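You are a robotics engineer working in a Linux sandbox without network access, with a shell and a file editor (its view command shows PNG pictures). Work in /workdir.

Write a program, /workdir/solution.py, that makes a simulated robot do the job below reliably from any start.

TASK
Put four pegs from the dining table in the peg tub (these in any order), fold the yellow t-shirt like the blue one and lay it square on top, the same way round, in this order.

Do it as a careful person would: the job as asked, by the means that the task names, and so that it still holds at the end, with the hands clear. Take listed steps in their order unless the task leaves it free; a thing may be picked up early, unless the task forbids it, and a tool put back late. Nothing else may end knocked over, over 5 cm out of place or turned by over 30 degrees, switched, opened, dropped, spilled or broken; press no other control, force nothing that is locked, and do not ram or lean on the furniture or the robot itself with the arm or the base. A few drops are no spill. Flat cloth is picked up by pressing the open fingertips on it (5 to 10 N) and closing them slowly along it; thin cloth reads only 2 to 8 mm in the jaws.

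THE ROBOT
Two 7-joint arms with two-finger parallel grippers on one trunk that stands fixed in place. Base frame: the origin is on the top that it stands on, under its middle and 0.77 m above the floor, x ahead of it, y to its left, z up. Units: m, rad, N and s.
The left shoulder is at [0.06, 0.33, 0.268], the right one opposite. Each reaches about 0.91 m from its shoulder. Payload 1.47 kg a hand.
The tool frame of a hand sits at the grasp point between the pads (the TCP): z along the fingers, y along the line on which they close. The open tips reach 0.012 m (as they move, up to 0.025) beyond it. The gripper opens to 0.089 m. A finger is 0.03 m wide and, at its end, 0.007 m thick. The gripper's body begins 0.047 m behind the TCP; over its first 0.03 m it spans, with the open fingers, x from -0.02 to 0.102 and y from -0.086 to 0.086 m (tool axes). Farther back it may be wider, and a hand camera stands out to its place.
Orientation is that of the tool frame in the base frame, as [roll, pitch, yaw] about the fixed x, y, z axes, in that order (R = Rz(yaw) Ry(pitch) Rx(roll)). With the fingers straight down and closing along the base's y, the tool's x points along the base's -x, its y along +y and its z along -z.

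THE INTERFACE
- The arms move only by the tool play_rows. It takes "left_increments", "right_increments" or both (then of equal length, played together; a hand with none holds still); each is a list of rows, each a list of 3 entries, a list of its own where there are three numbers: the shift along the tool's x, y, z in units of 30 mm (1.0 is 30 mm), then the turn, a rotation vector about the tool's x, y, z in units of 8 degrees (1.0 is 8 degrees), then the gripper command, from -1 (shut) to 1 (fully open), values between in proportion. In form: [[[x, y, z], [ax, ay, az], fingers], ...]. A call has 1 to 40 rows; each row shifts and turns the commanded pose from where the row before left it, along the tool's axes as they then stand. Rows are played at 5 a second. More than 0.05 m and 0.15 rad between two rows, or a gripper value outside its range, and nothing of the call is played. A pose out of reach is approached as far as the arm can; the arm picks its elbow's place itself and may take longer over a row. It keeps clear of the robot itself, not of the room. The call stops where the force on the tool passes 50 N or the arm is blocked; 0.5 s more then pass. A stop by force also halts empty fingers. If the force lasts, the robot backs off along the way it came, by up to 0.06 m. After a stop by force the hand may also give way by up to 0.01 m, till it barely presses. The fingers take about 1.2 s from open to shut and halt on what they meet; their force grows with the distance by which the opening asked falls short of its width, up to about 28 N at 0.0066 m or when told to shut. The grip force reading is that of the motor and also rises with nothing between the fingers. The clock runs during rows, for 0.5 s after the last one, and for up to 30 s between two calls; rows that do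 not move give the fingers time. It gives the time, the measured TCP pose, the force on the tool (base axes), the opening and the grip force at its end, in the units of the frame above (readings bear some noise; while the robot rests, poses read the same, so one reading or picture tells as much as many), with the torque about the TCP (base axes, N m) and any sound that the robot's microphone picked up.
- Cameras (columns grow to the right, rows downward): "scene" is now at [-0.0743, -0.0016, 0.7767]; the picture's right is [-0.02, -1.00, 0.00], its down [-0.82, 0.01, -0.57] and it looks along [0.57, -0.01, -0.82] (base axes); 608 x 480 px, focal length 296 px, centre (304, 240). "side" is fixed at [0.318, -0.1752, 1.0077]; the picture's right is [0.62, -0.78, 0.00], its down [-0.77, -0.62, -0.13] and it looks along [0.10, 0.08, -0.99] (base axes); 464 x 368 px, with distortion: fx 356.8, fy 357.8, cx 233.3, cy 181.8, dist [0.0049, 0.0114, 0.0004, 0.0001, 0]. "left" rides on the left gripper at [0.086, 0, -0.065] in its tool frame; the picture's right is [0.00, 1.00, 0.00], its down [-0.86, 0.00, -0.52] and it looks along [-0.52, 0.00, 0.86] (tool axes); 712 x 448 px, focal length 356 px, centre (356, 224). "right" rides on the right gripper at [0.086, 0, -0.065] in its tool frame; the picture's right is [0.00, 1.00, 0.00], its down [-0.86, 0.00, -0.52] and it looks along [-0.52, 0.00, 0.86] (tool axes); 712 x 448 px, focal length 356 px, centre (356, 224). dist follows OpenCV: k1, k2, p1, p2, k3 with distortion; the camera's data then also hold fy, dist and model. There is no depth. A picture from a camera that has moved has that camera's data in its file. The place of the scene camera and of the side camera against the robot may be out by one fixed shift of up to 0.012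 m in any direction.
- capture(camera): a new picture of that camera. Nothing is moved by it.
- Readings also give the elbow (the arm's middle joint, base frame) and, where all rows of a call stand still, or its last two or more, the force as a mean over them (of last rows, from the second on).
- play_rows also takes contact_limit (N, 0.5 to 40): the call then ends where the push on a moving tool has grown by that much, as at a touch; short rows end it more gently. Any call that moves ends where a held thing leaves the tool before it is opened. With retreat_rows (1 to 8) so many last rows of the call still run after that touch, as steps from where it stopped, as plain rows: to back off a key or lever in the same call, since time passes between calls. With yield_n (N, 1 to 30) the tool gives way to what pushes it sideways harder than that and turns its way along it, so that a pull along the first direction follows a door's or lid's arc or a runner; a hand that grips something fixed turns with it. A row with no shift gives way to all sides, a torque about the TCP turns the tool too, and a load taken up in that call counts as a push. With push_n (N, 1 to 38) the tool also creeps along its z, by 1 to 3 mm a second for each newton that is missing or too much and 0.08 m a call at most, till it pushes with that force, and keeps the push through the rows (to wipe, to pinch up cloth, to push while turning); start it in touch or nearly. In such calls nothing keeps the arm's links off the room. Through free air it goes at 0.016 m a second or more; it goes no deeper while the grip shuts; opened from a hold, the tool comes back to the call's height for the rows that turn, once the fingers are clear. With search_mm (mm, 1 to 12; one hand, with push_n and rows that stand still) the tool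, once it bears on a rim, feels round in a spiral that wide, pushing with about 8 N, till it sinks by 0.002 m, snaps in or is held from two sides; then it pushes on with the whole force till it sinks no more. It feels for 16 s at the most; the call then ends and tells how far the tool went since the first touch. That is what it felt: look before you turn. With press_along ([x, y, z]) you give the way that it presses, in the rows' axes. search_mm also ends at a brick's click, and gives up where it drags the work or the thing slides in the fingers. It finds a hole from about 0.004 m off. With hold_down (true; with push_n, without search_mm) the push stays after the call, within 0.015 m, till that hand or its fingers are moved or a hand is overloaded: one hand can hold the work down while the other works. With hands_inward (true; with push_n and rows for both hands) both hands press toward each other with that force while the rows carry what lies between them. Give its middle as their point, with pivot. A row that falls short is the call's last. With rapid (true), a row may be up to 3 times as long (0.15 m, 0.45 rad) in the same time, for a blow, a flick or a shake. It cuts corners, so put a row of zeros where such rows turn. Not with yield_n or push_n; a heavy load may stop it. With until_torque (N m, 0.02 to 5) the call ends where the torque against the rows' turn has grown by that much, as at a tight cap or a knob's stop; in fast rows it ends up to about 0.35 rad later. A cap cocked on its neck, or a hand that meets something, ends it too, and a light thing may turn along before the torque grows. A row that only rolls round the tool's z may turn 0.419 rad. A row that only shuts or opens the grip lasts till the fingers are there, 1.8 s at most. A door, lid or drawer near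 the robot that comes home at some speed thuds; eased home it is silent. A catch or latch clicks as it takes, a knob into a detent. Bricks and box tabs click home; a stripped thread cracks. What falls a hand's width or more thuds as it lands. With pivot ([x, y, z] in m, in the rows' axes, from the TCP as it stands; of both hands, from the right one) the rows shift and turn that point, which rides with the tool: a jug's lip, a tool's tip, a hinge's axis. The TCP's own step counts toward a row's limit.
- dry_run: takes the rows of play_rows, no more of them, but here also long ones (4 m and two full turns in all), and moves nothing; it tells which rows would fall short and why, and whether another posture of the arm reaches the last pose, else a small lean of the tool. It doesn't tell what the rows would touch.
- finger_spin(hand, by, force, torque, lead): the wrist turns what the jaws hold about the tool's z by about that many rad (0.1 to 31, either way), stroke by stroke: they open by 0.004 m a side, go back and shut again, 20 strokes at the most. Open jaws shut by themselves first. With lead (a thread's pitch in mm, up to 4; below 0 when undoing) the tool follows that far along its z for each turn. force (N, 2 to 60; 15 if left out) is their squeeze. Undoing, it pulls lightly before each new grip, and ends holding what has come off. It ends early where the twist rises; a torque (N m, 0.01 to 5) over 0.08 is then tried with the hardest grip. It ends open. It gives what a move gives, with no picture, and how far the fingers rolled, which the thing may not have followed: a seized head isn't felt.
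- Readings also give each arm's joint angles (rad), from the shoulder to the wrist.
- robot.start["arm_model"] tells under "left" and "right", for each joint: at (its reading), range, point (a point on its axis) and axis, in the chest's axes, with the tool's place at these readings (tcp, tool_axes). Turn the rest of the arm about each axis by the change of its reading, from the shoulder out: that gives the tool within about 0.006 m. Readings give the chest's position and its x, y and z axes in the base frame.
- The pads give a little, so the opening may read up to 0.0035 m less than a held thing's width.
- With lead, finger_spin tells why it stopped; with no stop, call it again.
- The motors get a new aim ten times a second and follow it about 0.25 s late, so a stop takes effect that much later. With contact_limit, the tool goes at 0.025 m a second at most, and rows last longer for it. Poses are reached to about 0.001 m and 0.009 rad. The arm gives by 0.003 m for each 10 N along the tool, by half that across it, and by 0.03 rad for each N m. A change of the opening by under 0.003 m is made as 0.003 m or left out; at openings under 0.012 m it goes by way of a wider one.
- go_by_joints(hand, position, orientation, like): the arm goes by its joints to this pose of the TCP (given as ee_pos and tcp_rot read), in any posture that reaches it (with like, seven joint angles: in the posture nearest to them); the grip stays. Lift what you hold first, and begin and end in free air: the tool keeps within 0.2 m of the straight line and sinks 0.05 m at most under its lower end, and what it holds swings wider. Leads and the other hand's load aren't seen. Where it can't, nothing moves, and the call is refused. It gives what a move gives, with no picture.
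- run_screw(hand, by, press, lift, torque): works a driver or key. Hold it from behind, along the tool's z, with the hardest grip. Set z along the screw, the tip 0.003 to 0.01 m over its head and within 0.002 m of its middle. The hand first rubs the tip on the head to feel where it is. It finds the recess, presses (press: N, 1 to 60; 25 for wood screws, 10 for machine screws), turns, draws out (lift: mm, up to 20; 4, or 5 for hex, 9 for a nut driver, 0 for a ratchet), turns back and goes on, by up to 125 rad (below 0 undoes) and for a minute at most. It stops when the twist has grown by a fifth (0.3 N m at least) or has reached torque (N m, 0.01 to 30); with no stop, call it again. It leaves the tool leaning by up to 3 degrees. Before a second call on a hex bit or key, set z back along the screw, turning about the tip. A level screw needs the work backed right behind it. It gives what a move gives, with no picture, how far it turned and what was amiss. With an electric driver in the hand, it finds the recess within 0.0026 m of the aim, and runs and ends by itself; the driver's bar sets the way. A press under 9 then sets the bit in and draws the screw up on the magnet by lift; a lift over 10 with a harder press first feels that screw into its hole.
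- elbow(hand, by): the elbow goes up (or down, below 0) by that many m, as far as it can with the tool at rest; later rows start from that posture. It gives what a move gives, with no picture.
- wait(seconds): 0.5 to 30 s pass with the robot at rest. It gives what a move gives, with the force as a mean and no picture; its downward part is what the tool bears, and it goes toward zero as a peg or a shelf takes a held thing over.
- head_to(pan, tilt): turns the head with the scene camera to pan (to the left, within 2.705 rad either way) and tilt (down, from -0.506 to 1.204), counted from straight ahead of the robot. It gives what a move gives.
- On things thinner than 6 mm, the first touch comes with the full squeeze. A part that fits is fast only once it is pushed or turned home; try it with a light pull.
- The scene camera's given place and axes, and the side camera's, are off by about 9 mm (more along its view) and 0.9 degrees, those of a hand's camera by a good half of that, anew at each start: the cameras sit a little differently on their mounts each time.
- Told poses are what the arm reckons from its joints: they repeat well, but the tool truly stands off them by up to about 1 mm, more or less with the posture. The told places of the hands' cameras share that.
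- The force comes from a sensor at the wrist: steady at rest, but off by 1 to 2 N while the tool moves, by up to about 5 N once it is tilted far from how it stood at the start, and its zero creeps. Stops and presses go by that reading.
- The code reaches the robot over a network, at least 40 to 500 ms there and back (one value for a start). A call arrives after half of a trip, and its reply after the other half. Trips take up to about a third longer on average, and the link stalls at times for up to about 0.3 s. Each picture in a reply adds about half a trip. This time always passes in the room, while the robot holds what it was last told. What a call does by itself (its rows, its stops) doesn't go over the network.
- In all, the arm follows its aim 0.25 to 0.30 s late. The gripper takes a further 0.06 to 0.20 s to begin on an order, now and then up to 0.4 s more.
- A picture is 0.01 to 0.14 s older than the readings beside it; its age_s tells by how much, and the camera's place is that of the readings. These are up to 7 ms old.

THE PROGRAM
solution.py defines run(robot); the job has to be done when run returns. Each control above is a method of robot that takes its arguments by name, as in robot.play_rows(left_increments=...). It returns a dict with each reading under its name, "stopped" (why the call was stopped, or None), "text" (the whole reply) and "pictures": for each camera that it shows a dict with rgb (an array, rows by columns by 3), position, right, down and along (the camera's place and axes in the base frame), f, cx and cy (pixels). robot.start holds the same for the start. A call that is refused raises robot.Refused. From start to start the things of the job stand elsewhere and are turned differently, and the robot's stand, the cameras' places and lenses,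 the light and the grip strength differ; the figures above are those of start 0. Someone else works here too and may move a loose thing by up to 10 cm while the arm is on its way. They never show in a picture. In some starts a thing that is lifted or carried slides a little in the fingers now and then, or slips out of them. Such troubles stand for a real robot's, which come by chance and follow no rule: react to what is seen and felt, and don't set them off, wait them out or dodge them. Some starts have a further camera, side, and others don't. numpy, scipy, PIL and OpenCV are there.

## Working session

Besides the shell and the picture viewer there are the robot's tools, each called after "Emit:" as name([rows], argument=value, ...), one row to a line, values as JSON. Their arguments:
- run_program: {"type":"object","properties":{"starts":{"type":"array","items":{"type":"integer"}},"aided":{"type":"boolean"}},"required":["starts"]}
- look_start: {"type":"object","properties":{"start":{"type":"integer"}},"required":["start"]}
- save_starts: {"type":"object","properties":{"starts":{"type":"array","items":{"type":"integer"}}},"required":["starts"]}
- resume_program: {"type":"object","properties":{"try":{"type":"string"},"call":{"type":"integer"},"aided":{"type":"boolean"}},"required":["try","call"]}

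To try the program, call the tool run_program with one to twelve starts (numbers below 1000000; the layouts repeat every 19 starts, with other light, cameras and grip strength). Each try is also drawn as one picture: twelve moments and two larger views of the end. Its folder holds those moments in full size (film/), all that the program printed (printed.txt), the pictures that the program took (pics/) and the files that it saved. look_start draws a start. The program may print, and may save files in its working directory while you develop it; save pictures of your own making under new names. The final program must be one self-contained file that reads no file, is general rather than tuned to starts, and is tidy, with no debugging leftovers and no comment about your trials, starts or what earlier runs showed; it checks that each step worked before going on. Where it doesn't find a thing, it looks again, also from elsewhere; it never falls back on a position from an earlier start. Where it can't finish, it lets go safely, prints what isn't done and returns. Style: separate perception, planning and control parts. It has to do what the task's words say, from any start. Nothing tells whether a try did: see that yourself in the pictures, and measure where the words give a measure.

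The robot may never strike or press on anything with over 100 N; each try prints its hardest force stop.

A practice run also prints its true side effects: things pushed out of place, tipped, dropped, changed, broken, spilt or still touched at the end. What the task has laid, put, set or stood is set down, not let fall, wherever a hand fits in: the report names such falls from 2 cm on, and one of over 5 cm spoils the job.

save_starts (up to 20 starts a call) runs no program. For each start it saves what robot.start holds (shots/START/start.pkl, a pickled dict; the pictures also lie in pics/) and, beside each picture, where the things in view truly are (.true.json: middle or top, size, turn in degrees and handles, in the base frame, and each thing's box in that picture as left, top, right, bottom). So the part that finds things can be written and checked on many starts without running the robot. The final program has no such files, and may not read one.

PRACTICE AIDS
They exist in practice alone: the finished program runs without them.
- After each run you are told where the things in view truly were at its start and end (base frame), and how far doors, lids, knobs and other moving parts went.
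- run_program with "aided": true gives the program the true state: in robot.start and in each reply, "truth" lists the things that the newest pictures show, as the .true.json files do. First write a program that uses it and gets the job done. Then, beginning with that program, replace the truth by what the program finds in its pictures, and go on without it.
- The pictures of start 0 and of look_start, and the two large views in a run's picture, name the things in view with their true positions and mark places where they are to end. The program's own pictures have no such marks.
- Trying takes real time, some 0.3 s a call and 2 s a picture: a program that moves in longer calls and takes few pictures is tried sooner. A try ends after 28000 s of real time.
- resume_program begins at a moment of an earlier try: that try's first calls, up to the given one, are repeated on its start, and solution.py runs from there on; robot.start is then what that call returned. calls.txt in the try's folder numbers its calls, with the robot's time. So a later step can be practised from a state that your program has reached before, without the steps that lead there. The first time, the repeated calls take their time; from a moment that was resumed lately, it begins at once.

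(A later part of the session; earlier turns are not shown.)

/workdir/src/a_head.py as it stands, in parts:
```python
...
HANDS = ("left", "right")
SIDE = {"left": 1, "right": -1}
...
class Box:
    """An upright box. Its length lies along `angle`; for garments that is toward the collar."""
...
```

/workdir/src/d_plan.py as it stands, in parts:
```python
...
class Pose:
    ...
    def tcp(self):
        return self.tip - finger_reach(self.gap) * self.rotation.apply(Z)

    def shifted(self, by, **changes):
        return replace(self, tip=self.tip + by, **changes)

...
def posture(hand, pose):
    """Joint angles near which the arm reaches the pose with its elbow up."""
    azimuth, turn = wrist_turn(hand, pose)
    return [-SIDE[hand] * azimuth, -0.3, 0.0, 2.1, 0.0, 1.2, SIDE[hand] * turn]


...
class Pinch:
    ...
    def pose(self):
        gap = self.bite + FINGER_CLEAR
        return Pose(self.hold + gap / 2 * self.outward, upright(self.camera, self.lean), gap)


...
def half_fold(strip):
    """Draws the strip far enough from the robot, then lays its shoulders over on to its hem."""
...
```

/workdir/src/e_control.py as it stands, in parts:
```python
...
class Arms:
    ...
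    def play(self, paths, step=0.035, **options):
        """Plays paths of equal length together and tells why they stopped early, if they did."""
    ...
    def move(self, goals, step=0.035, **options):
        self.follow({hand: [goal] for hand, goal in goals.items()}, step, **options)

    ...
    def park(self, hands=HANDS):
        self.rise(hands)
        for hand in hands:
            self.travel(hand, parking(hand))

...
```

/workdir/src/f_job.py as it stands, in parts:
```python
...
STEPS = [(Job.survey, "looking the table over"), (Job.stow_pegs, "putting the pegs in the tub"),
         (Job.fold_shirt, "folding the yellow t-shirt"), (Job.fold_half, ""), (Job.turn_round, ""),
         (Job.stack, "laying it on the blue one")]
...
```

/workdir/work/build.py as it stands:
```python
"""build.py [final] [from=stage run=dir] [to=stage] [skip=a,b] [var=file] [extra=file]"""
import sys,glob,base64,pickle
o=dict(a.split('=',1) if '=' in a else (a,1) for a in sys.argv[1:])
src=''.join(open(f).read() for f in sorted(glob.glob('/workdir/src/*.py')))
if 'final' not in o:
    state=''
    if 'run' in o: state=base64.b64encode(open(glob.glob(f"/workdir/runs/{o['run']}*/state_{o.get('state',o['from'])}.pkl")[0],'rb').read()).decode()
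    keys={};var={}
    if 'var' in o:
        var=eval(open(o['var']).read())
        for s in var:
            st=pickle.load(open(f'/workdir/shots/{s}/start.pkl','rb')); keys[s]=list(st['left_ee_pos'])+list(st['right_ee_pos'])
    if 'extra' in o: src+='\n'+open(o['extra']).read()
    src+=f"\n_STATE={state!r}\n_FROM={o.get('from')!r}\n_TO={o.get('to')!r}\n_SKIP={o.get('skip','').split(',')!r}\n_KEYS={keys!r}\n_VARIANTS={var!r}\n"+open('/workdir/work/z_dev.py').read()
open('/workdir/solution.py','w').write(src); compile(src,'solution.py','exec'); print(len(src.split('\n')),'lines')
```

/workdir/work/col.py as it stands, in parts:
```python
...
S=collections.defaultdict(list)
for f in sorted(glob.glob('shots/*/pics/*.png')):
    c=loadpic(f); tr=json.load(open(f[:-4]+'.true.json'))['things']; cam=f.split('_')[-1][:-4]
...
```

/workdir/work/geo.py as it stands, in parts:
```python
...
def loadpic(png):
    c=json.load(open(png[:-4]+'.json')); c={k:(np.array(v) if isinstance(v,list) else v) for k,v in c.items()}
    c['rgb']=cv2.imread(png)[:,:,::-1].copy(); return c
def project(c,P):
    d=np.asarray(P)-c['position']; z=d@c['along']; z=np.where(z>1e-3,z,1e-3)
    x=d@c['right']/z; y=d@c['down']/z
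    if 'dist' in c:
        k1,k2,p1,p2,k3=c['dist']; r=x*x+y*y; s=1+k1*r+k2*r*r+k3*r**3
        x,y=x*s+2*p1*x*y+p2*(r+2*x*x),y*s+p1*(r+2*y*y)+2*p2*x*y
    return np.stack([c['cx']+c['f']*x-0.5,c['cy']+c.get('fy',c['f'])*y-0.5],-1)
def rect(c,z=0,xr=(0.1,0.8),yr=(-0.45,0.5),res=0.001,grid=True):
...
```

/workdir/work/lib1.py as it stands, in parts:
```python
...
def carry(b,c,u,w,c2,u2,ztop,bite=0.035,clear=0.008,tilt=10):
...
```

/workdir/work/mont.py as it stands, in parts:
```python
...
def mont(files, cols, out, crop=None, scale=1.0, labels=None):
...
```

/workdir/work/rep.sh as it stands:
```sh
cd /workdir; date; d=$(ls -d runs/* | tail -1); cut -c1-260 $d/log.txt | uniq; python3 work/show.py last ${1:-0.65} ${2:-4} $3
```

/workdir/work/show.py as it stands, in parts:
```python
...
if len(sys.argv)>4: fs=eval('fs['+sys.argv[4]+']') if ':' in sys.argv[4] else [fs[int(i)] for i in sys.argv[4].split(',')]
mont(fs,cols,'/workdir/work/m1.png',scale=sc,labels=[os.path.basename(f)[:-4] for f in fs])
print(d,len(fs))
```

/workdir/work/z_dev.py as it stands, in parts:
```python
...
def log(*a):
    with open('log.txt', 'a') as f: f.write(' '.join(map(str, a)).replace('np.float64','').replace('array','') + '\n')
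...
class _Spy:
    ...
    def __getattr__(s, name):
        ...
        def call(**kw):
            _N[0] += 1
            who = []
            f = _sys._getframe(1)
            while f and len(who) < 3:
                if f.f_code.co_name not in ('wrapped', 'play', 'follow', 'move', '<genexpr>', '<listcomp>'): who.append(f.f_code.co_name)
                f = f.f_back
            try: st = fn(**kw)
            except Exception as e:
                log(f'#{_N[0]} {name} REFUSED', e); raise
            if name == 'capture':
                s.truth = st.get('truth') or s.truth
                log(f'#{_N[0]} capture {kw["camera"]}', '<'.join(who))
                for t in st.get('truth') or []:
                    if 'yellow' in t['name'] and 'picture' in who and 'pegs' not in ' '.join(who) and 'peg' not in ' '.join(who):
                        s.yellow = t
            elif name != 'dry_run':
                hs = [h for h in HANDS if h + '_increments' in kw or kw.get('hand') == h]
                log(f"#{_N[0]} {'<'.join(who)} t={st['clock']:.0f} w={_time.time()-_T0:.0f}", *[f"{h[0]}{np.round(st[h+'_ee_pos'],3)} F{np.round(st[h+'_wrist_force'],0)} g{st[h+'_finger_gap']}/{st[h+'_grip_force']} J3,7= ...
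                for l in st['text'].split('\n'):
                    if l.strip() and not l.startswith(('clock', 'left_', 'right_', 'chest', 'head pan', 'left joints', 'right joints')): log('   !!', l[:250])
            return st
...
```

```bash
cd /workdir; sed -n '/STAGE fold_shirt/,$p' runs/011_start0/log.txt | cut -c1-250; grep -h -E "= measure" runs/011*/log.txt
cat > work/tops.py <<'E'
"""tops.py run [which captures python slice] [x0 x1 y0 y1]: top-down crops of every shirt look"""
import sys,glob,re,pickle,os; sys.path.insert(0,'/workdir/work')
import numpy as np, cv2
from geo import *; from mont import mont
from scipy.spatial.transform import Rotation as Rot
ims=[];labs=[];cols=0
sel=sys.argv[2] if len(sys.argv)>2 else ':'
res=float(os.environ.get('RES',0.0012)); H=float(os.environ.get('H',0.25)); W=float(os.environ.get('W',0.16))
for d in sorted(sum([glob.glob(f'/workdir/runs/{r}*') for r in sys.argv[1].split(',')],[]),key=lambda d:(d.split('/')[-1][:3],int(d.split('start')[-1]))):
    L=open(d+'/log.txt').read().split('\n'); caps=[]
    for i,l in enumerate(L):
        m=re.match(r'#(\d+) capture (left|right)',l)
        if m and any(k in ' '.join(L[i+1:i+2]) for k in ('= measure','= track','= faults')): caps.append((int(m[1]),m[2]))
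    files=sorted(f for f in glob.glob(d+'/pics/*.png') if not os.path.basename(f).startswith('000'))
    allcaps=[int(m[1]) for l in L for m in [re.match(r'#(\d+) capture',l)] if m]
    files=files[-len(allcaps):]
    mounts=pickle.load(open(sorted(glob.glob(d+'/state_*.pkl'),key=os.path.getsize)[-1],'rb'))['mounts']
    caps=eval(f'caps[{sel}]') if ':' in sel else [caps[int(k)] for k in sel.split(',') if -len(caps)<=int(k)<len(caps)]
    cols=max(cols,len(caps))
    for n,cam in caps:
        c=loadpic(files[allcaps.index(n)]); A=np.array([c['right'],c['down'],c['along']]).T; mt=mounts[cam]
        c['position']=c['position']+A@mt[:3]; A=A@Rot.from_rotvec(mt[3:]).as_matrix(); c['right'],c['down'],c['along']=A.T
        hsv=cv2.cvtColor(c['rgb'].astype(np.float32)/255,cv2.COLOR_RGB2HSV); m=(abs(hsv[...,0]-44)<12)&(hsv[...,1]>0.55)
        v,u=np.nonzero(m); r=np.c_[(u-c['cx'])/c['f'],(v-c['cy'])/c['f'],np.ones(len(u))]@A.T
        P=c['position']+r*((0.01-c['position'][2])/r[:,2])[:,None]; mid=(np.percentile(P,1,0)+np.percentile(P,99,0))/2
        z=0.05 if mid[1]>0.2 else 0.008
        if z>0.01: mid=c['position']+(mid-c['position'])*(c['position'][2]-z)/(c['position'][2]-0.01)
        ims.append(rect(c,z,(mid[0]-H,mid[0]+H),(mid[1]-W,mid[1]+W),res)); labs.append('    '+d.split('/')[-1].replace('start','s')+f' #{n}')
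        labs[-1]=''; cv2.putText(ims[-1],d.split('/')[-1].replace('start','s')+f' #{n}',(40,ims[-1].shape[0]-6),0,0.5,(0,255,255),1)
mont(ims,int(os.environ.get('COLS',cols)),'/workdir/work/m1.png')
E
COLS=6 python3 work/tops.py 011 1,3,4
```

```text
=== STAGE fold_shirt after call 22
#23 travel<park<look_from t=40 w=46 r[ 0.32  -0.52   0.292] F[-0.  0. -0.] g0.0887/0.1 J3,7=-0.1,-0.6
#24 travel<look_from<look_down_on t=43 w=49 l[0.438 0.03  0.36 ] F[ 0.  0. -1.] g0.0887/0.1 J3,7=0.3,0.9
#25 capture left picture<look_from<look_down_on
  = track_shirt [ShirtBox(0.4985,0.0317 a-0.5 L0.4498 W0.3310 H0.000), 0.9873]
    truth {'centre': [0.507, 0.03, 0.002], 'top_z': 0.008, 'own_corners': [[0.276, -0.136, 0.002], [0.275, 0.197, 0.002], [0.622, 0.283, 0.003], [0.622, -0.222, 0.003]], 'lies_open': 1.0, 'neck': [0.71, 0.03, 0.002]}
#26 travel<park<approach t=46 w=53 l[0.32  0.52  0.292] F[ 0.  0. -0.] g0.0887/0.2 J3,7=-0.1,-0.6
#27 travel<approach<pinch t=47 w=55 l[0.32  0.519 0.304] F[ 0.  0. -0.] g0.036/0.1 J3,7=-0.1,-0.6
#28 travel<approach<pinch t=49 w=56 l[0.621 0.274 0.164] F[0. 0. 0.] g0.036/0.1 J3,7=0.0,0.0
#29 travel<approach<pinch t=50 w=58 r[ 0.32  -0.52   0.305] F[ 0. -0. -0.] g0.0284/0.2 J3,7=-0.1,-0.6
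#30 travel<approach<pinch t=53 w=60 r[0.297 0.192 0.165] F[ 0. -0.  0.] g0.0284/0.0 J3,7=0.0,1.2
#31 approach<pinch<lay_over t=54 w=63 l[0.622 0.275 0.034] F[0. 0. 0.] g0.036/0.2 J3,7=0.0,0.0 r[0.297 0.192 0.035] F[ 0.  0. -0.] g0.0284/0.0 J3,7=0.0,1.2
#32 press<pinch<lay_over t=56 w=70 l[0.622 0.274 0.026] F[-1.  0.  3.] g0.036/0.1 J3,7=0.0,0.0 r[0.298 0.192 0.027] F[-0. -1.  4.] g0.0288/0.5 J3,7=0.0,1.2
#33 pinch<lay_over<fold_side t=58 w=82 l[0.623 0.257 0.026] F[-0.  2.  5.] g0.0032/28.0 J3,7=0.0,0.1 r[0.298 0.18  0.027] F[0. 2. 4.] g0.0023/4.7 J3,7=0.0,1.2
#34 lay_over<fold_side<retry t=61 w=103 l[0.617 0.006 0.037] F[ 0.  1. -0.] g0.0032/27.8 J3,7=0.0,0.6 r[0.295 0.071 0.034] F[0. 0. 0.] g0.0023/3.7 J3,7=1.0,-0.3
#35 lay_over<fold_side<retry t=63 w=117 l[ 0.618 -0.034  0.046] F[0. 0. 0.] g0.014/0.0 J3,7=0.0,0.6 r[0.295 0.034 0.043] F[ 0.  0. -1.] g0.0144/0.2 J3,7=1.1,-0.4
#36 rise<lay_over<fold_side t=65 w=125 l[ 0.618 -0.035  0.165] F[0. 0. 0.] g0.014/0.1 J3,7=0.0,0.6 r[0.296 0.032 0.162] F[ 0.  0. -0.] g0.0144/0.0 J3,7=1.0,0.0
#37 travel<park<look_from t=66 w=126 r[0.296 0.04  0.15 ] F[ 0.  0. -0.] g0.088/0.1 J3,7=1.0,0.0
#38 travel<park<look_from t=69 w=130 r[ 0.321 -0.52   0.292] F[ 0.  0. -0.] g0.0887/0.0 J3,7=-0.1,-0.6
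#39 travel<look_from<look_down_on t=71 w=131 l[ 0.618 -0.033  0.153] F[0. 0. 0.] g0.0887/0.5 J3,7=0.0,0.6
#40 travel<look_from<look_down_on t=73 w=132 l[0.438 0.032 0.36 ] F[ 0.  0. -1.] g0.0887/0.0 J3,7=0.3,0.9
#41 capture left picture<look_from<look_down_on
  = track_shirt [ShirtBox(0.4948,0.0357 a-0.1 L0.4498 W0.3310 H0.000), 1.0000]
    truth {'centre': [0.503, 0.001, 0.004], 'top_z': 0.028, 'own_corners': [[0.273, -0.133, 0.002], [0.279, 0.054, 0.028], [0.604, -0.02, 0.02], [0.621, -0.218, 0.002]], 'lies_open': 0.8, 'neck': [0.705, 0.036, 0.002]}
#42 travel<park<approach t=75 w=136 l[0.32  0.52  0.292] F[0. 0. 0.] g0.0887/0.1 J3,7=-0.1,-0.6
#43 travel<approach<pinch t=78 w=138 r[ 0.32  -0.52   0.304] F[ 0.  0. -0.] g0.0356/0.1 J3,7=-0.1,-0.6
#44 travel<approach<pinch t=80 w=140 r[ 0.614 -0.209  0.165] F[ 0.  0. -0.] g0.0356/0.1 J3,7=0.0,0.2
#45 travel<approach<pinch t=82 w=142 l[0.32  0.52  0.305] F[ 0.  0. -0.] g0.0284/0.1 J3,7=-0.1,-0.6
#46 travel<approach<pinch t=85 w=145 l[ 0.292 -0.123  0.165] F[ 0.  0. -0.] g0.0284/0.0 J3,7=0.1,1.1
#47 approach<pinch<lay_over t=87 w=150 l[ 0.292 -0.123  0.035] F[ 0.  0. -0.] g0.0284/0.0 J3,7=0.0,1.1 r[ 0.614 -0.207  0.034] F[ 0.  0. -0.] g0.0356/0.1 J3,7=0.0,0.1
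#48 press<pinch<lay_over t=89 w=157 l[ 0.293 -0.125  0.034] F[0. 2. 6.] g0.0281/0.1 J3,7=0.0,1.1 r[ 0.614 -0.207  0.027] F[-1. -0.  5.] g0.0356/0.5 J3,7=0.0,0.2
#49 pinch<lay_over<fold_side t=90 w=168 l[ 0.292 -0.111  0.027] F[-2.  0.  8.] g0.0013/0.0 J3,7=0.0,1.1 r[ 0.615 -0.188  0.027] F[-0. -0.  6.] g0.0032/25.8 J3,7=0.0,0.2
#50 lay_over<fold_side<retry t=94 w=205 l[ 0.292 -0.002  0.034] F[0. 0. 0.] g0.0/22.4 J3,7=0.3,-0.6 r[0.613 0.059 0.036] F[-0.  0.  0.] g0.0032/27.5 J3,7=0.0,0.7
#51 lay_over<fold_side<retry t=96 w=218 l[0.292 0.036 0.044] F[0. 0. 0.] g0.014/0.0 J3,7=0.3,-0.6 r[0.614 0.1   0.047] F[ 0.  0. -0.] g0.0144/0.1 J3,7=0.0,0.7
#52 rise<lay_over<fold_side t=98 w=222 l[0.29  0.036 0.161] F[-0.  0. -0.] g0.014/0.0 J3,7=0.3,0.1 r[0.612 0.099 0.145] F[ 0.  0. -0.] g0.0144/0.1 J3,7=-0.1,0.7
   !! right hand out of reach, approached as far as the arm can: row 4 (row 4: the arm is stretched; short by 0.02 m and 0.0 rad)
#53 rise<park<look_from t=99 w=223 r[0.611 0.096 0.164] F[ 0. -0.  0.] g0.0144/0.0 J3,7=0.1,0.7
#54 travel<park<look_from t=100 w=225 r[0.612 0.097 0.152] F[0. 0. 0.] g0.0887/0.1 J3,7=0.0,0.7
#55 travel<park<look_from t=103 w=228 r[ 0.32  -0.52   0.292] F[ 0.  0. -0.] g0.0887/0.0 J3,7=-0.1,-0.6
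#56 travel<look_from<look_down_on t=104 w=229 l[0.291 0.029 0.151] F[0. 0. 0.] g0.0884/0.0 J3,7=0.3,0.0
#57 travel<look_from<look_down_on t=107 w=231 l[0.435 0.035 0.36 ] F[-0.  0. -1.] g0.0884/0.0 J3,7=0.3,0.9
#58 capture left picture<look_from<look_down_on
  = measure Box(0.4934,0.0333 a-0.0 L0.4482 W0.1829 H0.000)
    truth {'centre': [0.504, 0.029, 0.007], 'top_z': 0.03, 'own_corners': [[0.312, -0.107, 0.008], [0.279, 0.054, 0.028], [0.605, -0.009, 0.016], [0.618, 0.077, 0.019]], 'lies_open': 0.56, 'neck': [0.705, 0.036, 0.002]}
=== STAGE fold_half after call 58
#59 capture left picture<look_from<look_down_on
  = measure Box(0.4930,0.0332 a-0.1 L0.4486 W0.1837 H0.000)
    truth {'centre': [0.504, 0.029, 0.007], 'top_z': 0.03, 'own_corners': [[0.312, -0.107, 0.008], [0.279, 0.054, 0.028], [0.605, -0.009, 0.016], [0.618, 0.077, 0.019]], 'lies_open': 0.56, 'neck': [0.705, 0.036, 0.002]}
#60 travel<park<approach t=110 w=235 l[0.32  0.52  0.292] F[0. 0. 0.] g0.0884/0.1 J3,7=-0.1,-0.6
#61 travel<approach<pinch t=111 w=236 l[0.319 0.52  0.304] F[0. 0. 0.] g0.0403/0.0 J3,7=-0.1,-0.6
#62 travel<approach<pinch t=115 w=240 l[0.697 0.113 0.163] F[0. 0. 0.] g0.0403/0.0 J3,7=0.1,1.8
#63 travel<approach<pinch t=116 w=242 r[ 0.32  -0.52   0.305] F[ 0.  0. -0.] g0.04/0.1 J3,7=-0.1,-0.6
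#64 travel<approach<pinch t=120 w=245 r[ 0.697 -0.046  0.164] F[-0.  0. -0.] g0.04/0.0 J3,7=-0.0,1.9
#65 approach<pinch<lay_over t=122 w=248 l[0.696 0.112 0.039] F[-0.  0. -0.] g0.04/0.0 J3,7=0.1,1.8 r[ 0.696 -0.047  0.04 ] F[ 0.  0. -1.] g0.04/0.1 J3,7=0.0,1.9
#66 press<pinch<lay_over t=123 w=258 l[0.695 0.111 0.028] F[0. 0. 2.] g0.0403/1.0 J3,7=0.1,1.8 r[ 0.695 -0.045  0.029] F[-1. -1.  3.] g0.04/0.0 J3,7=0.0,1.9
#67 pinch<lay_over<fold_half t=125 w=280 l[0.676 0.109 0.03 ] F[1. 1. 7.] g0.004/27.7 J3,7=0.1,1.8 r[ 0.676 -0.044  0.03 ] F[1. 0. 5.] g0.0032/28.1 J3,7=0.0,1.9
#68 lay_over<fold_half<run t=131 w=362 l[0.285 0.113 0.043] F[ 0. -1.  2.] g0.0036/27.5 J3,7=-1.5,1.4 r[ 0.285 -0.046  0.044] F[0. 1. 1.] g0.0032/28.0 J3,7=1.4,3.1
#69 lay_over<fold_half<run t=133 w=378 l[0.257 0.113 0.048] F[ 0.  0. -0.] g0.0196/0.1 J3,7=-1.6,1.6 r[ 0.249 -0.047  0.049] F[ 0.  0. -0.] g0.0203/0.1 J3,7=1.2,3.0
   !! left hand out of reach, approached as far as the arm can: row 6 (row 6: joint 1 at its end (1 is at the shoulder); short by 0.007 m and 0.0 rad)
  TROUBLE in lay_over the left hand fell short
FAILED the left hand fell short
#70 rise<let_go<run t=134 w=383 l[0.258 0.113 0.05 ] F[-0.  0. -1.] g0.0196/0.1 J3,7=-1.6,1.6 r[ 0.249 -0.046  0.076] F[ 0.  0. -0.] g0.0203/0.0 J3,7=0.8,2.8
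   !! left hand out of reach, approached as far as the arm can: row 1 (row 1: joint 1 at its end (1 is at the shoulder); short by 0.027 m and 0.0 rad)
#71 rise<park<run t=135 w=388 l[0.259 0.112 0.053] F[ 0.  0. -0.] g0.0196/0.0 J3,7=-1.6,1.6 r[ 0.25  -0.047  0.099] F[-0.  0. -0.] g0.0203/0.1 J3,7=0.7,2.7
   !! left hand out of reach, approached as far as the arm can: row 1 (row 1: joint 1 at its end (1 is at the shoulder); short by 0.025 m and 0.0 rad)
#72 rise<travel<park t=137 w=397 l[0.259 0.112 0.164] F[-0.  0. -0.] g0.0196/0.2 J3,7=-2.0,1.6
#73 travel<park<run t=138 w=399 l[0.263 0.11  0.151] F[-0.  0.  0.] g0.0884/0.1 J3,7=-2.0,1.6
#74 travel<park<run t=143 w=404 l[0.32  0.521 0.292] F[ 0. -0.  0.] g0.0884/0.0 J3,7=-0.1,-0.6
#75 rise<travel<park t=144 w=405 r[ 0.249 -0.046  0.163] F[ 0.  0. -0.] g0.0203/0.0 J3,7=0.5,2.6
#76 travel<park<run t=146 w=407 r[ 0.254 -0.044  0.152] F[0. 0. 0.] g0.0887/0.0 J3,7=0.6,2.6
#77 travel<park<run t=150 w=411 r[ 0.32  -0.52   0.293] F[ 0.  0. -0.] g0.0887/0.1 J3,7=-0.1,-0.6
END 77
  = measure Box(0.4934,0.0333 a-0.0 L0.4482 W0.1829 H0.000)
  = measure Box(0.4930,0.0332 a-0.1 L0.4486 W0.1837 H0.000)
  = measure Box(0.4928,0.0307 a-0.0 L0.4443 W0.1879 H0.000)
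  = measure Box(0.4930,0.0309 a-0.0 L0.4443 W0.1884 H0.000)
  = measure Box(0.4442,0.0273 a-0.6 L0.4491 W0.1798 H0.000)
  = measure Box(0.4441,0.0273 a-0.6 L0.4492 W0.1798 H0.000)
  = measure Box(0.4448,0.0305 a-0.3 L0.4420 W0.1839 H0.000)
  = measure Box(0.4449,0.0305 a-0.3 L0.4417 W0.1839 H0.000)
```

View /workdir/work/m1.png

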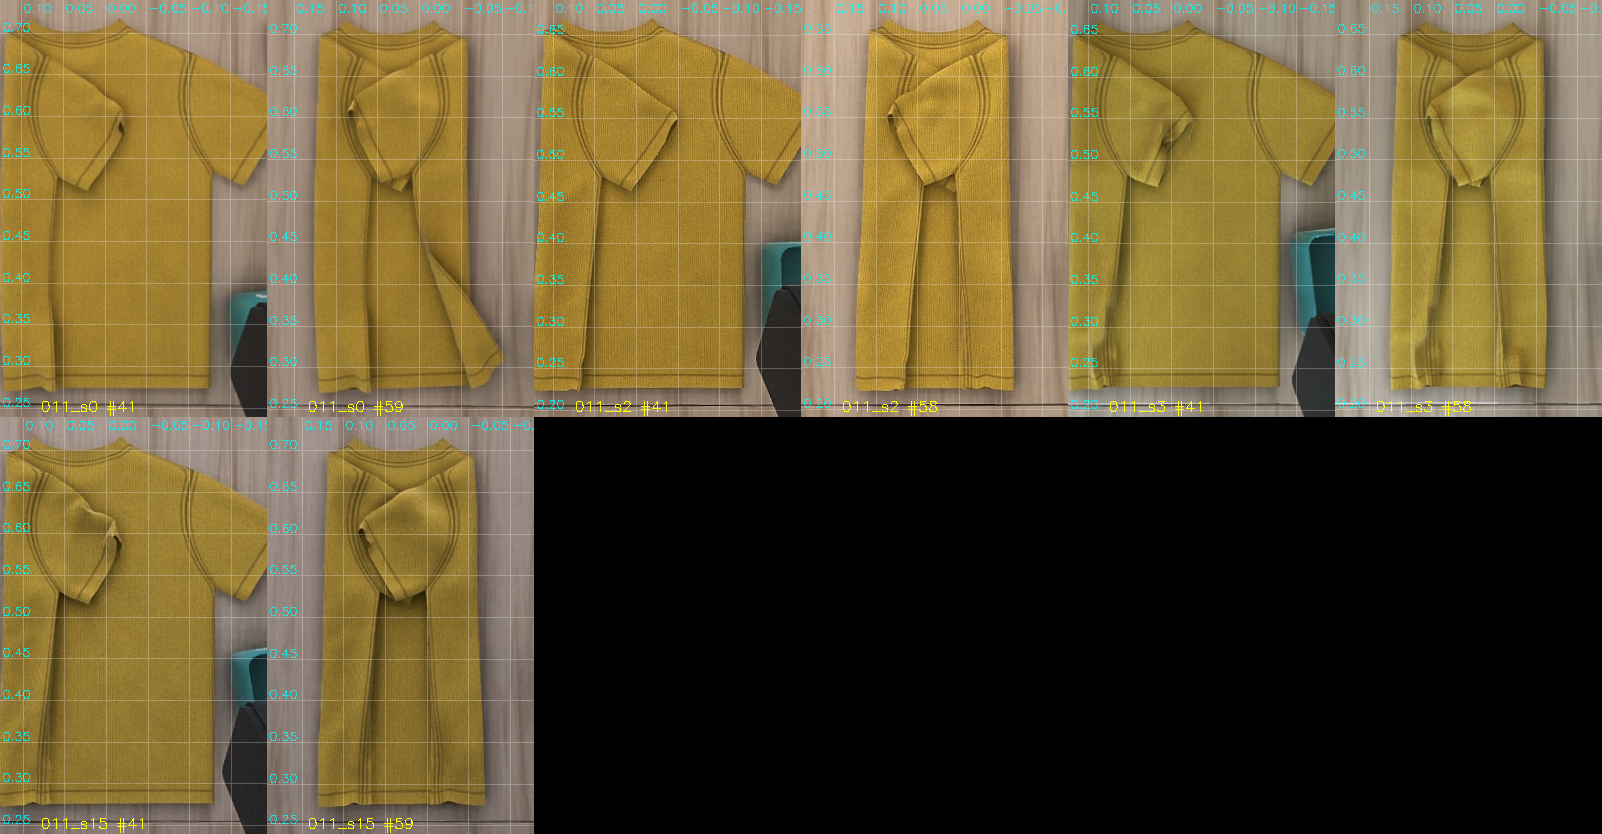

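```bash
cd /workdir && grep -h -A1 -E "lay_over<fold_half" runs/011*/log.txt | cut -c1-220; cat > work/x1.py <<'E'
def joints_test(job):
    A=job.arms
    A.park()
    strip=Box(np.array([0.495,0.03,0]),0.0,0.447,0.185)
    fold=half_fold(strip)
    up=0.05*Z
    for j3 in (0,0.5,-0.5,1.0,-1.0):
        A.park()
        for h in HANDS:
            g=fold.carry[h][0].shifted(0.1*Z)
            like=posture(h,g); like[1]=0.7; like[3]=1.2; like[2]=j3*SIDE[h]; like[0]-=0.6*like[2]
            A.move({h:replace(A.pose(h),gap=0.0)})
            A.state=job.robot.go_by_joints(hand=h,position=g.tcp.tolist(),orientation=g.rotation.as_euler('xyz').tolist(),like=like)
        log('JJ j3',j3,*[np.round(A.state[h+'_joint angles'],2) for h in HANDS])
        P={h:[p.shifted(up) for p in fold.carry[h]+fold.release[h]] for h in HANDS}
        for i in range(0,len(P['left']),4):
            A.play({h:P[h][i:i+4] for h in HANDS},0.045)
            log('JJ   ',round(A.pose('left').tip[0],2),*[np.round(A.state[h+'_joint angles'],2) for h in HANDS],A.state['left_elbow'])
        try: A.park()
        except Trouble as e: log('JJ',e)
STEPS[:]=[(joints_test,'')]
E
python3 work/build.py extra=work/x1.py
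```

```text
#67 pinch<lay_over<fold_half t=125 w=280 l[0.676 0.109 0.03 ] F[1. 1. 7.] g0.004/27.7 J3,7=0.1,1.8 r[ 0.676 -0.044  0.03 ] F[1. 0. 5.] g0.0032/28.1 J3,7=0.0,1.9
#68 lay_over<fold_half<run t=131 w=362 l[0.285 0.113 0.043] F[ 0. -1.  2.] g0.0036/27.5 J3,7=-1.5,1.4 r[ 0.285 -0.046  0.044] F[0. 1. 1.] g0.0032/28.0 J3,7=1.4,3.1
#69 lay_over<fold_half<run t=133 w=378 l[0.257 0.113 0.048] F[ 0.  0. -0.] g0.0196/0.1 J3,7=-1.6,1.6 r[ 0.249 -0.047  0.049] F[ 0.  0. -0.] g0.0203/0.1 J3,7=1.2,3.0
   !! left hand out of reach, approached as far as the arm can: row 6 (row 6: joint 1 at its end (1 is at the shoulder); short by 0.007 m and 0.0 rad)
--
#67 pinch<lay_over<fold_half t=127 w=287 l[0.674 0.107 0.028] F[-1.  0.  6.] g0.006/13.7 J3,7=0.0,1.8 r[ 0.674 -0.046  0.029] F[1. 0. 4.] g0.0052/4.4 J3,7=0.1,1.9
#68 lay_over<fold_half<run t=133 w=347 l[0.286 0.111 0.043] F[-1.  0.  2.] g0.0047/20.0 J3,7=-1.5,1.4 r[ 0.286 -0.049  0.044] F[-0.  1.  0.] g0.0052/3.7 J3,7=1.4,3.0
#69 lay_over<fold_half<run t=135 w=360 l[0.256 0.111 0.048] F[-1.  0.  0.] g0.0195/0.0 J3,7=-1.6,1.6 r[ 0.25  -0.049  0.049] F[ 0. -0. -0.] g0.02/0.0 J3,7=1.1,3.0
   !! left hand out of reach, approached as far as the arm can: row 6 (row 6: joint 1 at its end (1 is at the shoulder); short by 0.006 m and 0.0 rad)
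--
#66 pinch<lay_over<fold_half t=135 w=319 l[0.628 0.102 0.029] F[ 0. -0.  6.] g0.0043/28.4 J3,7=-0.0,1.8 r[ 0.626 -0.052  0.028] F[-0. -1.  5.] g0.0043/7.9 J3,7=-0.0,1.9
#67 lay_over<fold_half<run t=142 w=371 l[0.286 0.108 0.044] F[ 0. -1.  2.] g0.0041/28.0 J3,7=-1.5,1.4 r[ 0.284 -0.05   0.043] F[-1.  1. -0.] g0.0036/6.0 J3,7=1.4,3.0
#68 lay_over<fold_half<run t=145 w=389 l[0.255 0.109 0.048] F[ 0. -1.  0.] g0.02/0.1 J3,7=-1.6,1.6 r[ 0.249 -0.051  0.049] F[-1.  0. -1.] g0.0196/0.1 J3,7=1.1,3.1
   !! left hand out of reach, approached as far as the arm can: row 6 (row 6: joint 1 at its end (1 is at the shoulder); short by 0.005 m and 0.0 rad)
--
#66 pinch<lay_over<fold_half t=125 w=287 l[0.625 0.106 0.029] F[-2. -0.  7.] g0.0039/27.8 J3,7=-0.0,1.7 r[ 0.625 -0.047  0.028] F[ 0. -0.  6.] g0.0037/11.3 J3,7=-0.0,1.8
#67 lay_over<fold_half<run t=132 w=335 l[0.285 0.111 0.042] F[-0. -1.  2.] g0.0039/27.6 J3,7=-1.5,1.4 r[ 0.284 -0.047  0.04 ] F[1. 1. 1.] g0.0032/9.7 J3,7=1.5,3.1
#68 lay_over<fold_half<run t=134 w=354 l[0.257 0.11  0.048] F[-0. -1. -0.] g0.02/0.1 J3,7=-1.6,1.6 r[ 0.248 -0.048  0.048] F[ 1.  0. -1.] g0.0205/0.2 J3,7=1.1,3.0
   !! left hand out of reach, approached as far as the arm can: row 6 (row 6: joint 1 at its end (1 is at the shoulder); short by 0.006 m and 0.0 rad)
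1167 lines
```

Emit:
run_program(starts=[0], aided=true)

```text
start 0: the program ran to its end; ended at 173 s after 82 calls; force stops 0; side effects: none; picture: runs/012_start0/film.png
truly, at the start (base frame, m): peg middle [0.68, -0.358, 0.008], turned 27.0 degrees; line tub top [0.329, -0.211, 0.004], turned 96.0 degrees; peg middle [0.564, -0.305, 0.008], turned -77.0 degrees; peg middle [0.684, -0.21, 0.008], turned -173.0 degrees; peg middle [0.371, -0.33, 0.008], turned 70.0 degrees; yellow t-shirt middle [0.507, 0.03, 0.002], its own corners (two of the hem, then the upper outer ends) [[0.276, -0.136, 0.002], [0.275, 0.197, 0.002], [0.622, 0.283, 0.003], [0.622, -0.222, 0.003]], the middle of its top edge [0.71, 0.03, 0.002], 100% lying open; peg tub middle [0.329, -0.211, 0.028], turned 96.0 degrees; folded blue t-shirt middle [0.4, 0.335, 0.031], turned -89.0 degrees; folded green t-shirt middle [0.406, 0.341, 0.01], turned -92.0 degrees
truly, at the end (base frame, m): peg middle [0.68, -0.358, 0.008], turned 27.0 degrees; line tub top [0.329, -0.211, 0.004], turned 96.0 degrees; peg middle [0.564, -0.305, 0.008], turned -77.0 degrees; peg middle [0.684, -0.21, 0.008], turned -173.0 degrees; peg middle [0.371, -0.33, 0.008], turned 70.0 degrees; yellow t-shirt middle [0.507, 0.03, 0.002], its own corners (two of the hem, then the upper outer ends) [[0.276, -0.136, 0.002], [0.275, 0.197, 0.002], [0.622, 0.283, 0.003], [0.622, -0.222, 0.003]], the middle of its top edge [0.71, 0.03, 0.002], 100% lying open; folded blue t-shirt middle [0.4, 0.335, 0.031], turned -89.0 degrees; folded green t-shirt middle [0.406, 0.341, 0.01], turned -92.0 degrees; peg tub middle [0.329, -0.211, 0.028], turned 96.0 degrees
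```

```bash
cd /workdir && grep -E "JJ|!!|Error" $(ls -d runs/*|tail -1)/log.txt | cut -c1-200
```

```text
JJ j3 0 [ 0.32  0.64 -0.02  1.37  0.16  1.07  1.8 ] [0.39 0.73 0.01 1.23 0.13 1.11 1.92]
JJ    0.64 [ 0.36  0.47 -0.03  1.62  0.15  0.94  1.82] [0.42 0.55 0.   1.5  0.12 0.97 1.92] [0.228, 0.2691, 0.506]
JJ    0.54 [ 0.43  0.08 -0.02  2.02  0.1   0.86  1.92] [0.5  0.16 0.01 1.92 0.07 0.87 2.04] [0.129, 0.2999, 0.5561]
JJ    0.43 [ 0.47 -0.32  0.07  2.45  0.05  0.76  2.08] [ 0.57 -0.2   0.1   2.34 -0.    0.75  2.24] [0.0199, 0.3457, 0.5631]
JJ    0.33 [ 0.52 -0.59  0.22  2.82  0.07  0.6   2.24] [ 0.61 -0.41  0.26  2.69 -0.03  0.57  2.45] [-0.0499, 0.3801, 0.5402]
JJ    0.3 [ 0.48 -0.48  0.45  3.04  0.07  0.21  2.42] [ 0.4  -0.3   0.57  2.88 -0.24  0.21  2.78] [-0.034, 0.354, 0.5491]
JJ    0.28 [ 0.55 -0.57  0.47  3.08  0.11  0.27  2.47] [ 0.48 -0.36  0.56  2.91 -0.18  0.24  2.78] [-0.053, 0.3721, 0.5401]
JJ    0.24 [ 0.72 -0.72  0.46  3.14  0.13  0.37  2.57] [ 0.62 -0.46  0.58  2.96 -0.08  0.3   2.83] [-0.073, 0.4161, 0.52]
JJ j3 0.5 [ 0.06  0.67  0.35  1.37 -0.1   1.08  1.95] [ 0.52  0.74 -0.2   1.23  0.29  1.13  1.83]
JJ    0.64 [ 0.04  0.49  0.35  1.63 -0.07  0.93  1.95] [ 0.6   0.56 -0.22  1.5   0.26  1.    1.85] [0.2401, 0.3049, 0.5041]
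JJ    0.54 [0.02 0.08 0.4  2.02 0.06 0.86 1.95] [ 0.74  0.16 -0.24  1.93  0.12  0.87  2.  ] [0.1319, 0.3078, 0.5561]
JJ    0.43 [ 0.1  -0.35  0.43  2.45  0.23  0.76  1.94] [ 0.8  -0.2  -0.13  2.34 -0.07  0.75  2.29] [0.0021, 0.3141, 0.56]
JJ    0.33 [ 0.23 -0.65  0.54  2.81  0.4   0.65  2.  ] [ 0.86 -0.4  -0.01  2.69 -0.22  0.58  2.59] [-0.0849, 0.3371, 0.528]
JJ    0.3 [ 0.32 -0.52  0.75  3.02  0.52  0.24  2.13] [ 0.64 -0.26  0.27  2.86 -0.52  0.24  2.98] [-0.0579, 0.3309, 0.541]
JJ    0.28 [ 0.46 -0.6   0.65  3.07  0.39  0.28  2.29] [ 0.65 -0.33  0.34  2.9  -0.42  0.26  2.95] [-0.0699, 0.359, 0.5339]
JJ    0.24 [ 0.7  -0.72  0.51  3.14  0.2   0.38  2.54] [ 0.69 -0.44  0.47  2.96 -0.22  0.31  2.92] [-0.0791, 0.413, 0.5182]
JJ j3 -0.5 [ 0.45  0.65 -0.2   1.37  0.28  1.09  1.74] [ 0.2   0.75  0.3   1.23 -0.1   1.12  2.03]
JJ    0.64 [ 0.51  0.48 -0.22  1.61  0.26  0.96  1.75] [ 0.15  0.56  0.35  1.52 -0.1   0.96  2.06] [0.2232, 0.2519, 0.5038]
JJ    0.54 [ 0.62  0.07 -0.22  2.03  0.12  0.85  1.9 ] [ 0.14  0.17  0.39  1.92 -0.02  0.87  2.1 ] [0.126, 0.2969, 0.556]
JJ    0.43 [ 0.7  -0.32 -0.16  2.45 -0.05  0.76  2.15] [ 0.2  -0.22  0.44  2.34  0.12  0.76  2.14] [0.033, 0.364, 0.562]
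JJ    0.33 [ 0.69 -0.58  0.05  2.83 -0.12  0.6   2.39] [ 0.32 -0.46  0.56  2.69  0.21  0.57  2.28] [-0.0319, 0.402, 0.5422]
JJ    0.29 [ 0.6  -0.47  0.25  3.04 -0.22  0.22  2.62] [ 0.21 -0.36  0.85  2.88  0.15  0.21  2.5 ] [-0.0181, 0.3681, 0.5531]
JJ    0.28 [ 0.66 -0.54  0.26  3.08 -0.18  0.27  2.64] [ 0.3  -0.42  0.84  2.91  0.21  0.24  2.52] [-0.034, 0.386, 0.545]
JJ    0.24 [ 0.79 -0.7   0.3   3.14 -0.11  0.38  2.73] [ 0.45 -0.52  0.84  2.95  0.29  0.33  2.56] [-0.0571, 0.4269, 0.524]
JJ j3 1.0 [-0.14  0.75  0.66  1.36 -0.35  1.11  2.08] [ 0.72  0.79 -0.52  1.21  0.53  1.19  1.72]
JJ    0.64 [-0.22  0.57  0.68  1.62 -0.3   0.97  2.09] [ 0.84  0.61 -0.55  1.49  0.48  1.04  1.73] [0.2539, 0.339, 0.4929]
JJ    0.54 [-0.43  0.11  0.86  2.03 -0.01  0.86  1.99] [ 1.11  0.2  -0.64  1.91  0.23  0.9   1.94] [0.138, 0.322, 0.5551]
JJ    0.43 [-0.28 -0.45  0.77  2.44  0.46  0.82  1.78] [ 1.25 -0.24 -0.56  2.35 -0.23  0.75  2.4 ] [-0.0189, 0.2701, 0.5491]
JJ    0.33 [-0.02 -0.78  0.79  2.78  0.69  0.75  1.8 ] [ 1.17 -0.42 -0.32  2.68 -0.43  0.61  2.74] [-0.1179, 0.2891, 0.503]
JJ    0.3 [ 0.32 -0.52  0.74  3.02  0.51  0.24  2.14] [ 0.82 -0.25  0.06  2.85 -0.65  0.27  3.06] [-0.058, 0.332, 0.541]
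JJ    0.28 [ 0.48 -0.59  0.62  3.07  0.35  0.28  2.3 ] [ 0.86 -0.3   0.09  2.88 -0.61  0.3   3.08] [-0.067, 0.3611, 0.5361]
JJ    0.24 [ 0.72 -0.71  0.46  3.14  0.12  0.37  2.59] [ 0.84 -0.41  0.26  2.94 -0.45  0.34  3.08] [-0.073, 0.4161, 0.5199]
JJ j3 -1.0 [ 0.68  0.72 -0.55  1.34  0.53  1.16  1.61] [-0.01  0.84  0.66  1.21 -0.39  1.16  2.16]
JJ    0.64 [ 0.8   0.54 -0.59  1.61  0.48  1.    1.62] [-0.11  0.66  0.71  1.5  -0.38  1.01  2.22] [0.211, 0.2161, 0.4982]
JJ    0.54 [ 1.05  0.1  -0.67  2.02  0.18  0.87  1.86] [-0.27  0.23  0.84  1.92 -0.16  0.88  2.2 ] [0.1229, 0.2849, 0.5559]
JJ    0.43 [ 1.08 -0.37 -0.51  2.45 -0.25  0.78  2.31] [-0.26 -0.32  0.88  2.34  0.34  0.78  1.99] [0.0529, 0.3973, 0.558]
JJ    0.33 [ 1.   -0.6  -0.3   2.81 -0.41  0.64  2.6 ] [-0.   -0.6   0.89  2.66  0.56  0.65  2.02] [0.007, 0.4419, 0.5391]
JJ    0.3 [ 0.79 -0.44 -0.05  3.02 -0.64  0.27  2.9 ] [-0.01 -0.47  1.18  2.84  0.67  0.27  2.13] [0.0071, 0.388, 0.5551]
JJ    0.28 [ 0.86 -0.52 -0.08  3.05 -0.62  0.31  2.92] [ 0.09 -0.54  1.15  2.87  0.71  0.32  2.16] [-0.0009, 0.4079, 0.549]
JJ    0.24 [ 0.97 -0.67 -0.01  3.12 -0.53  0.43  2.99] [ 0.25 -0.67  1.13  2.91  0.77  0.42  2.24] [-0.019, 0.4459, 0.531]
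```

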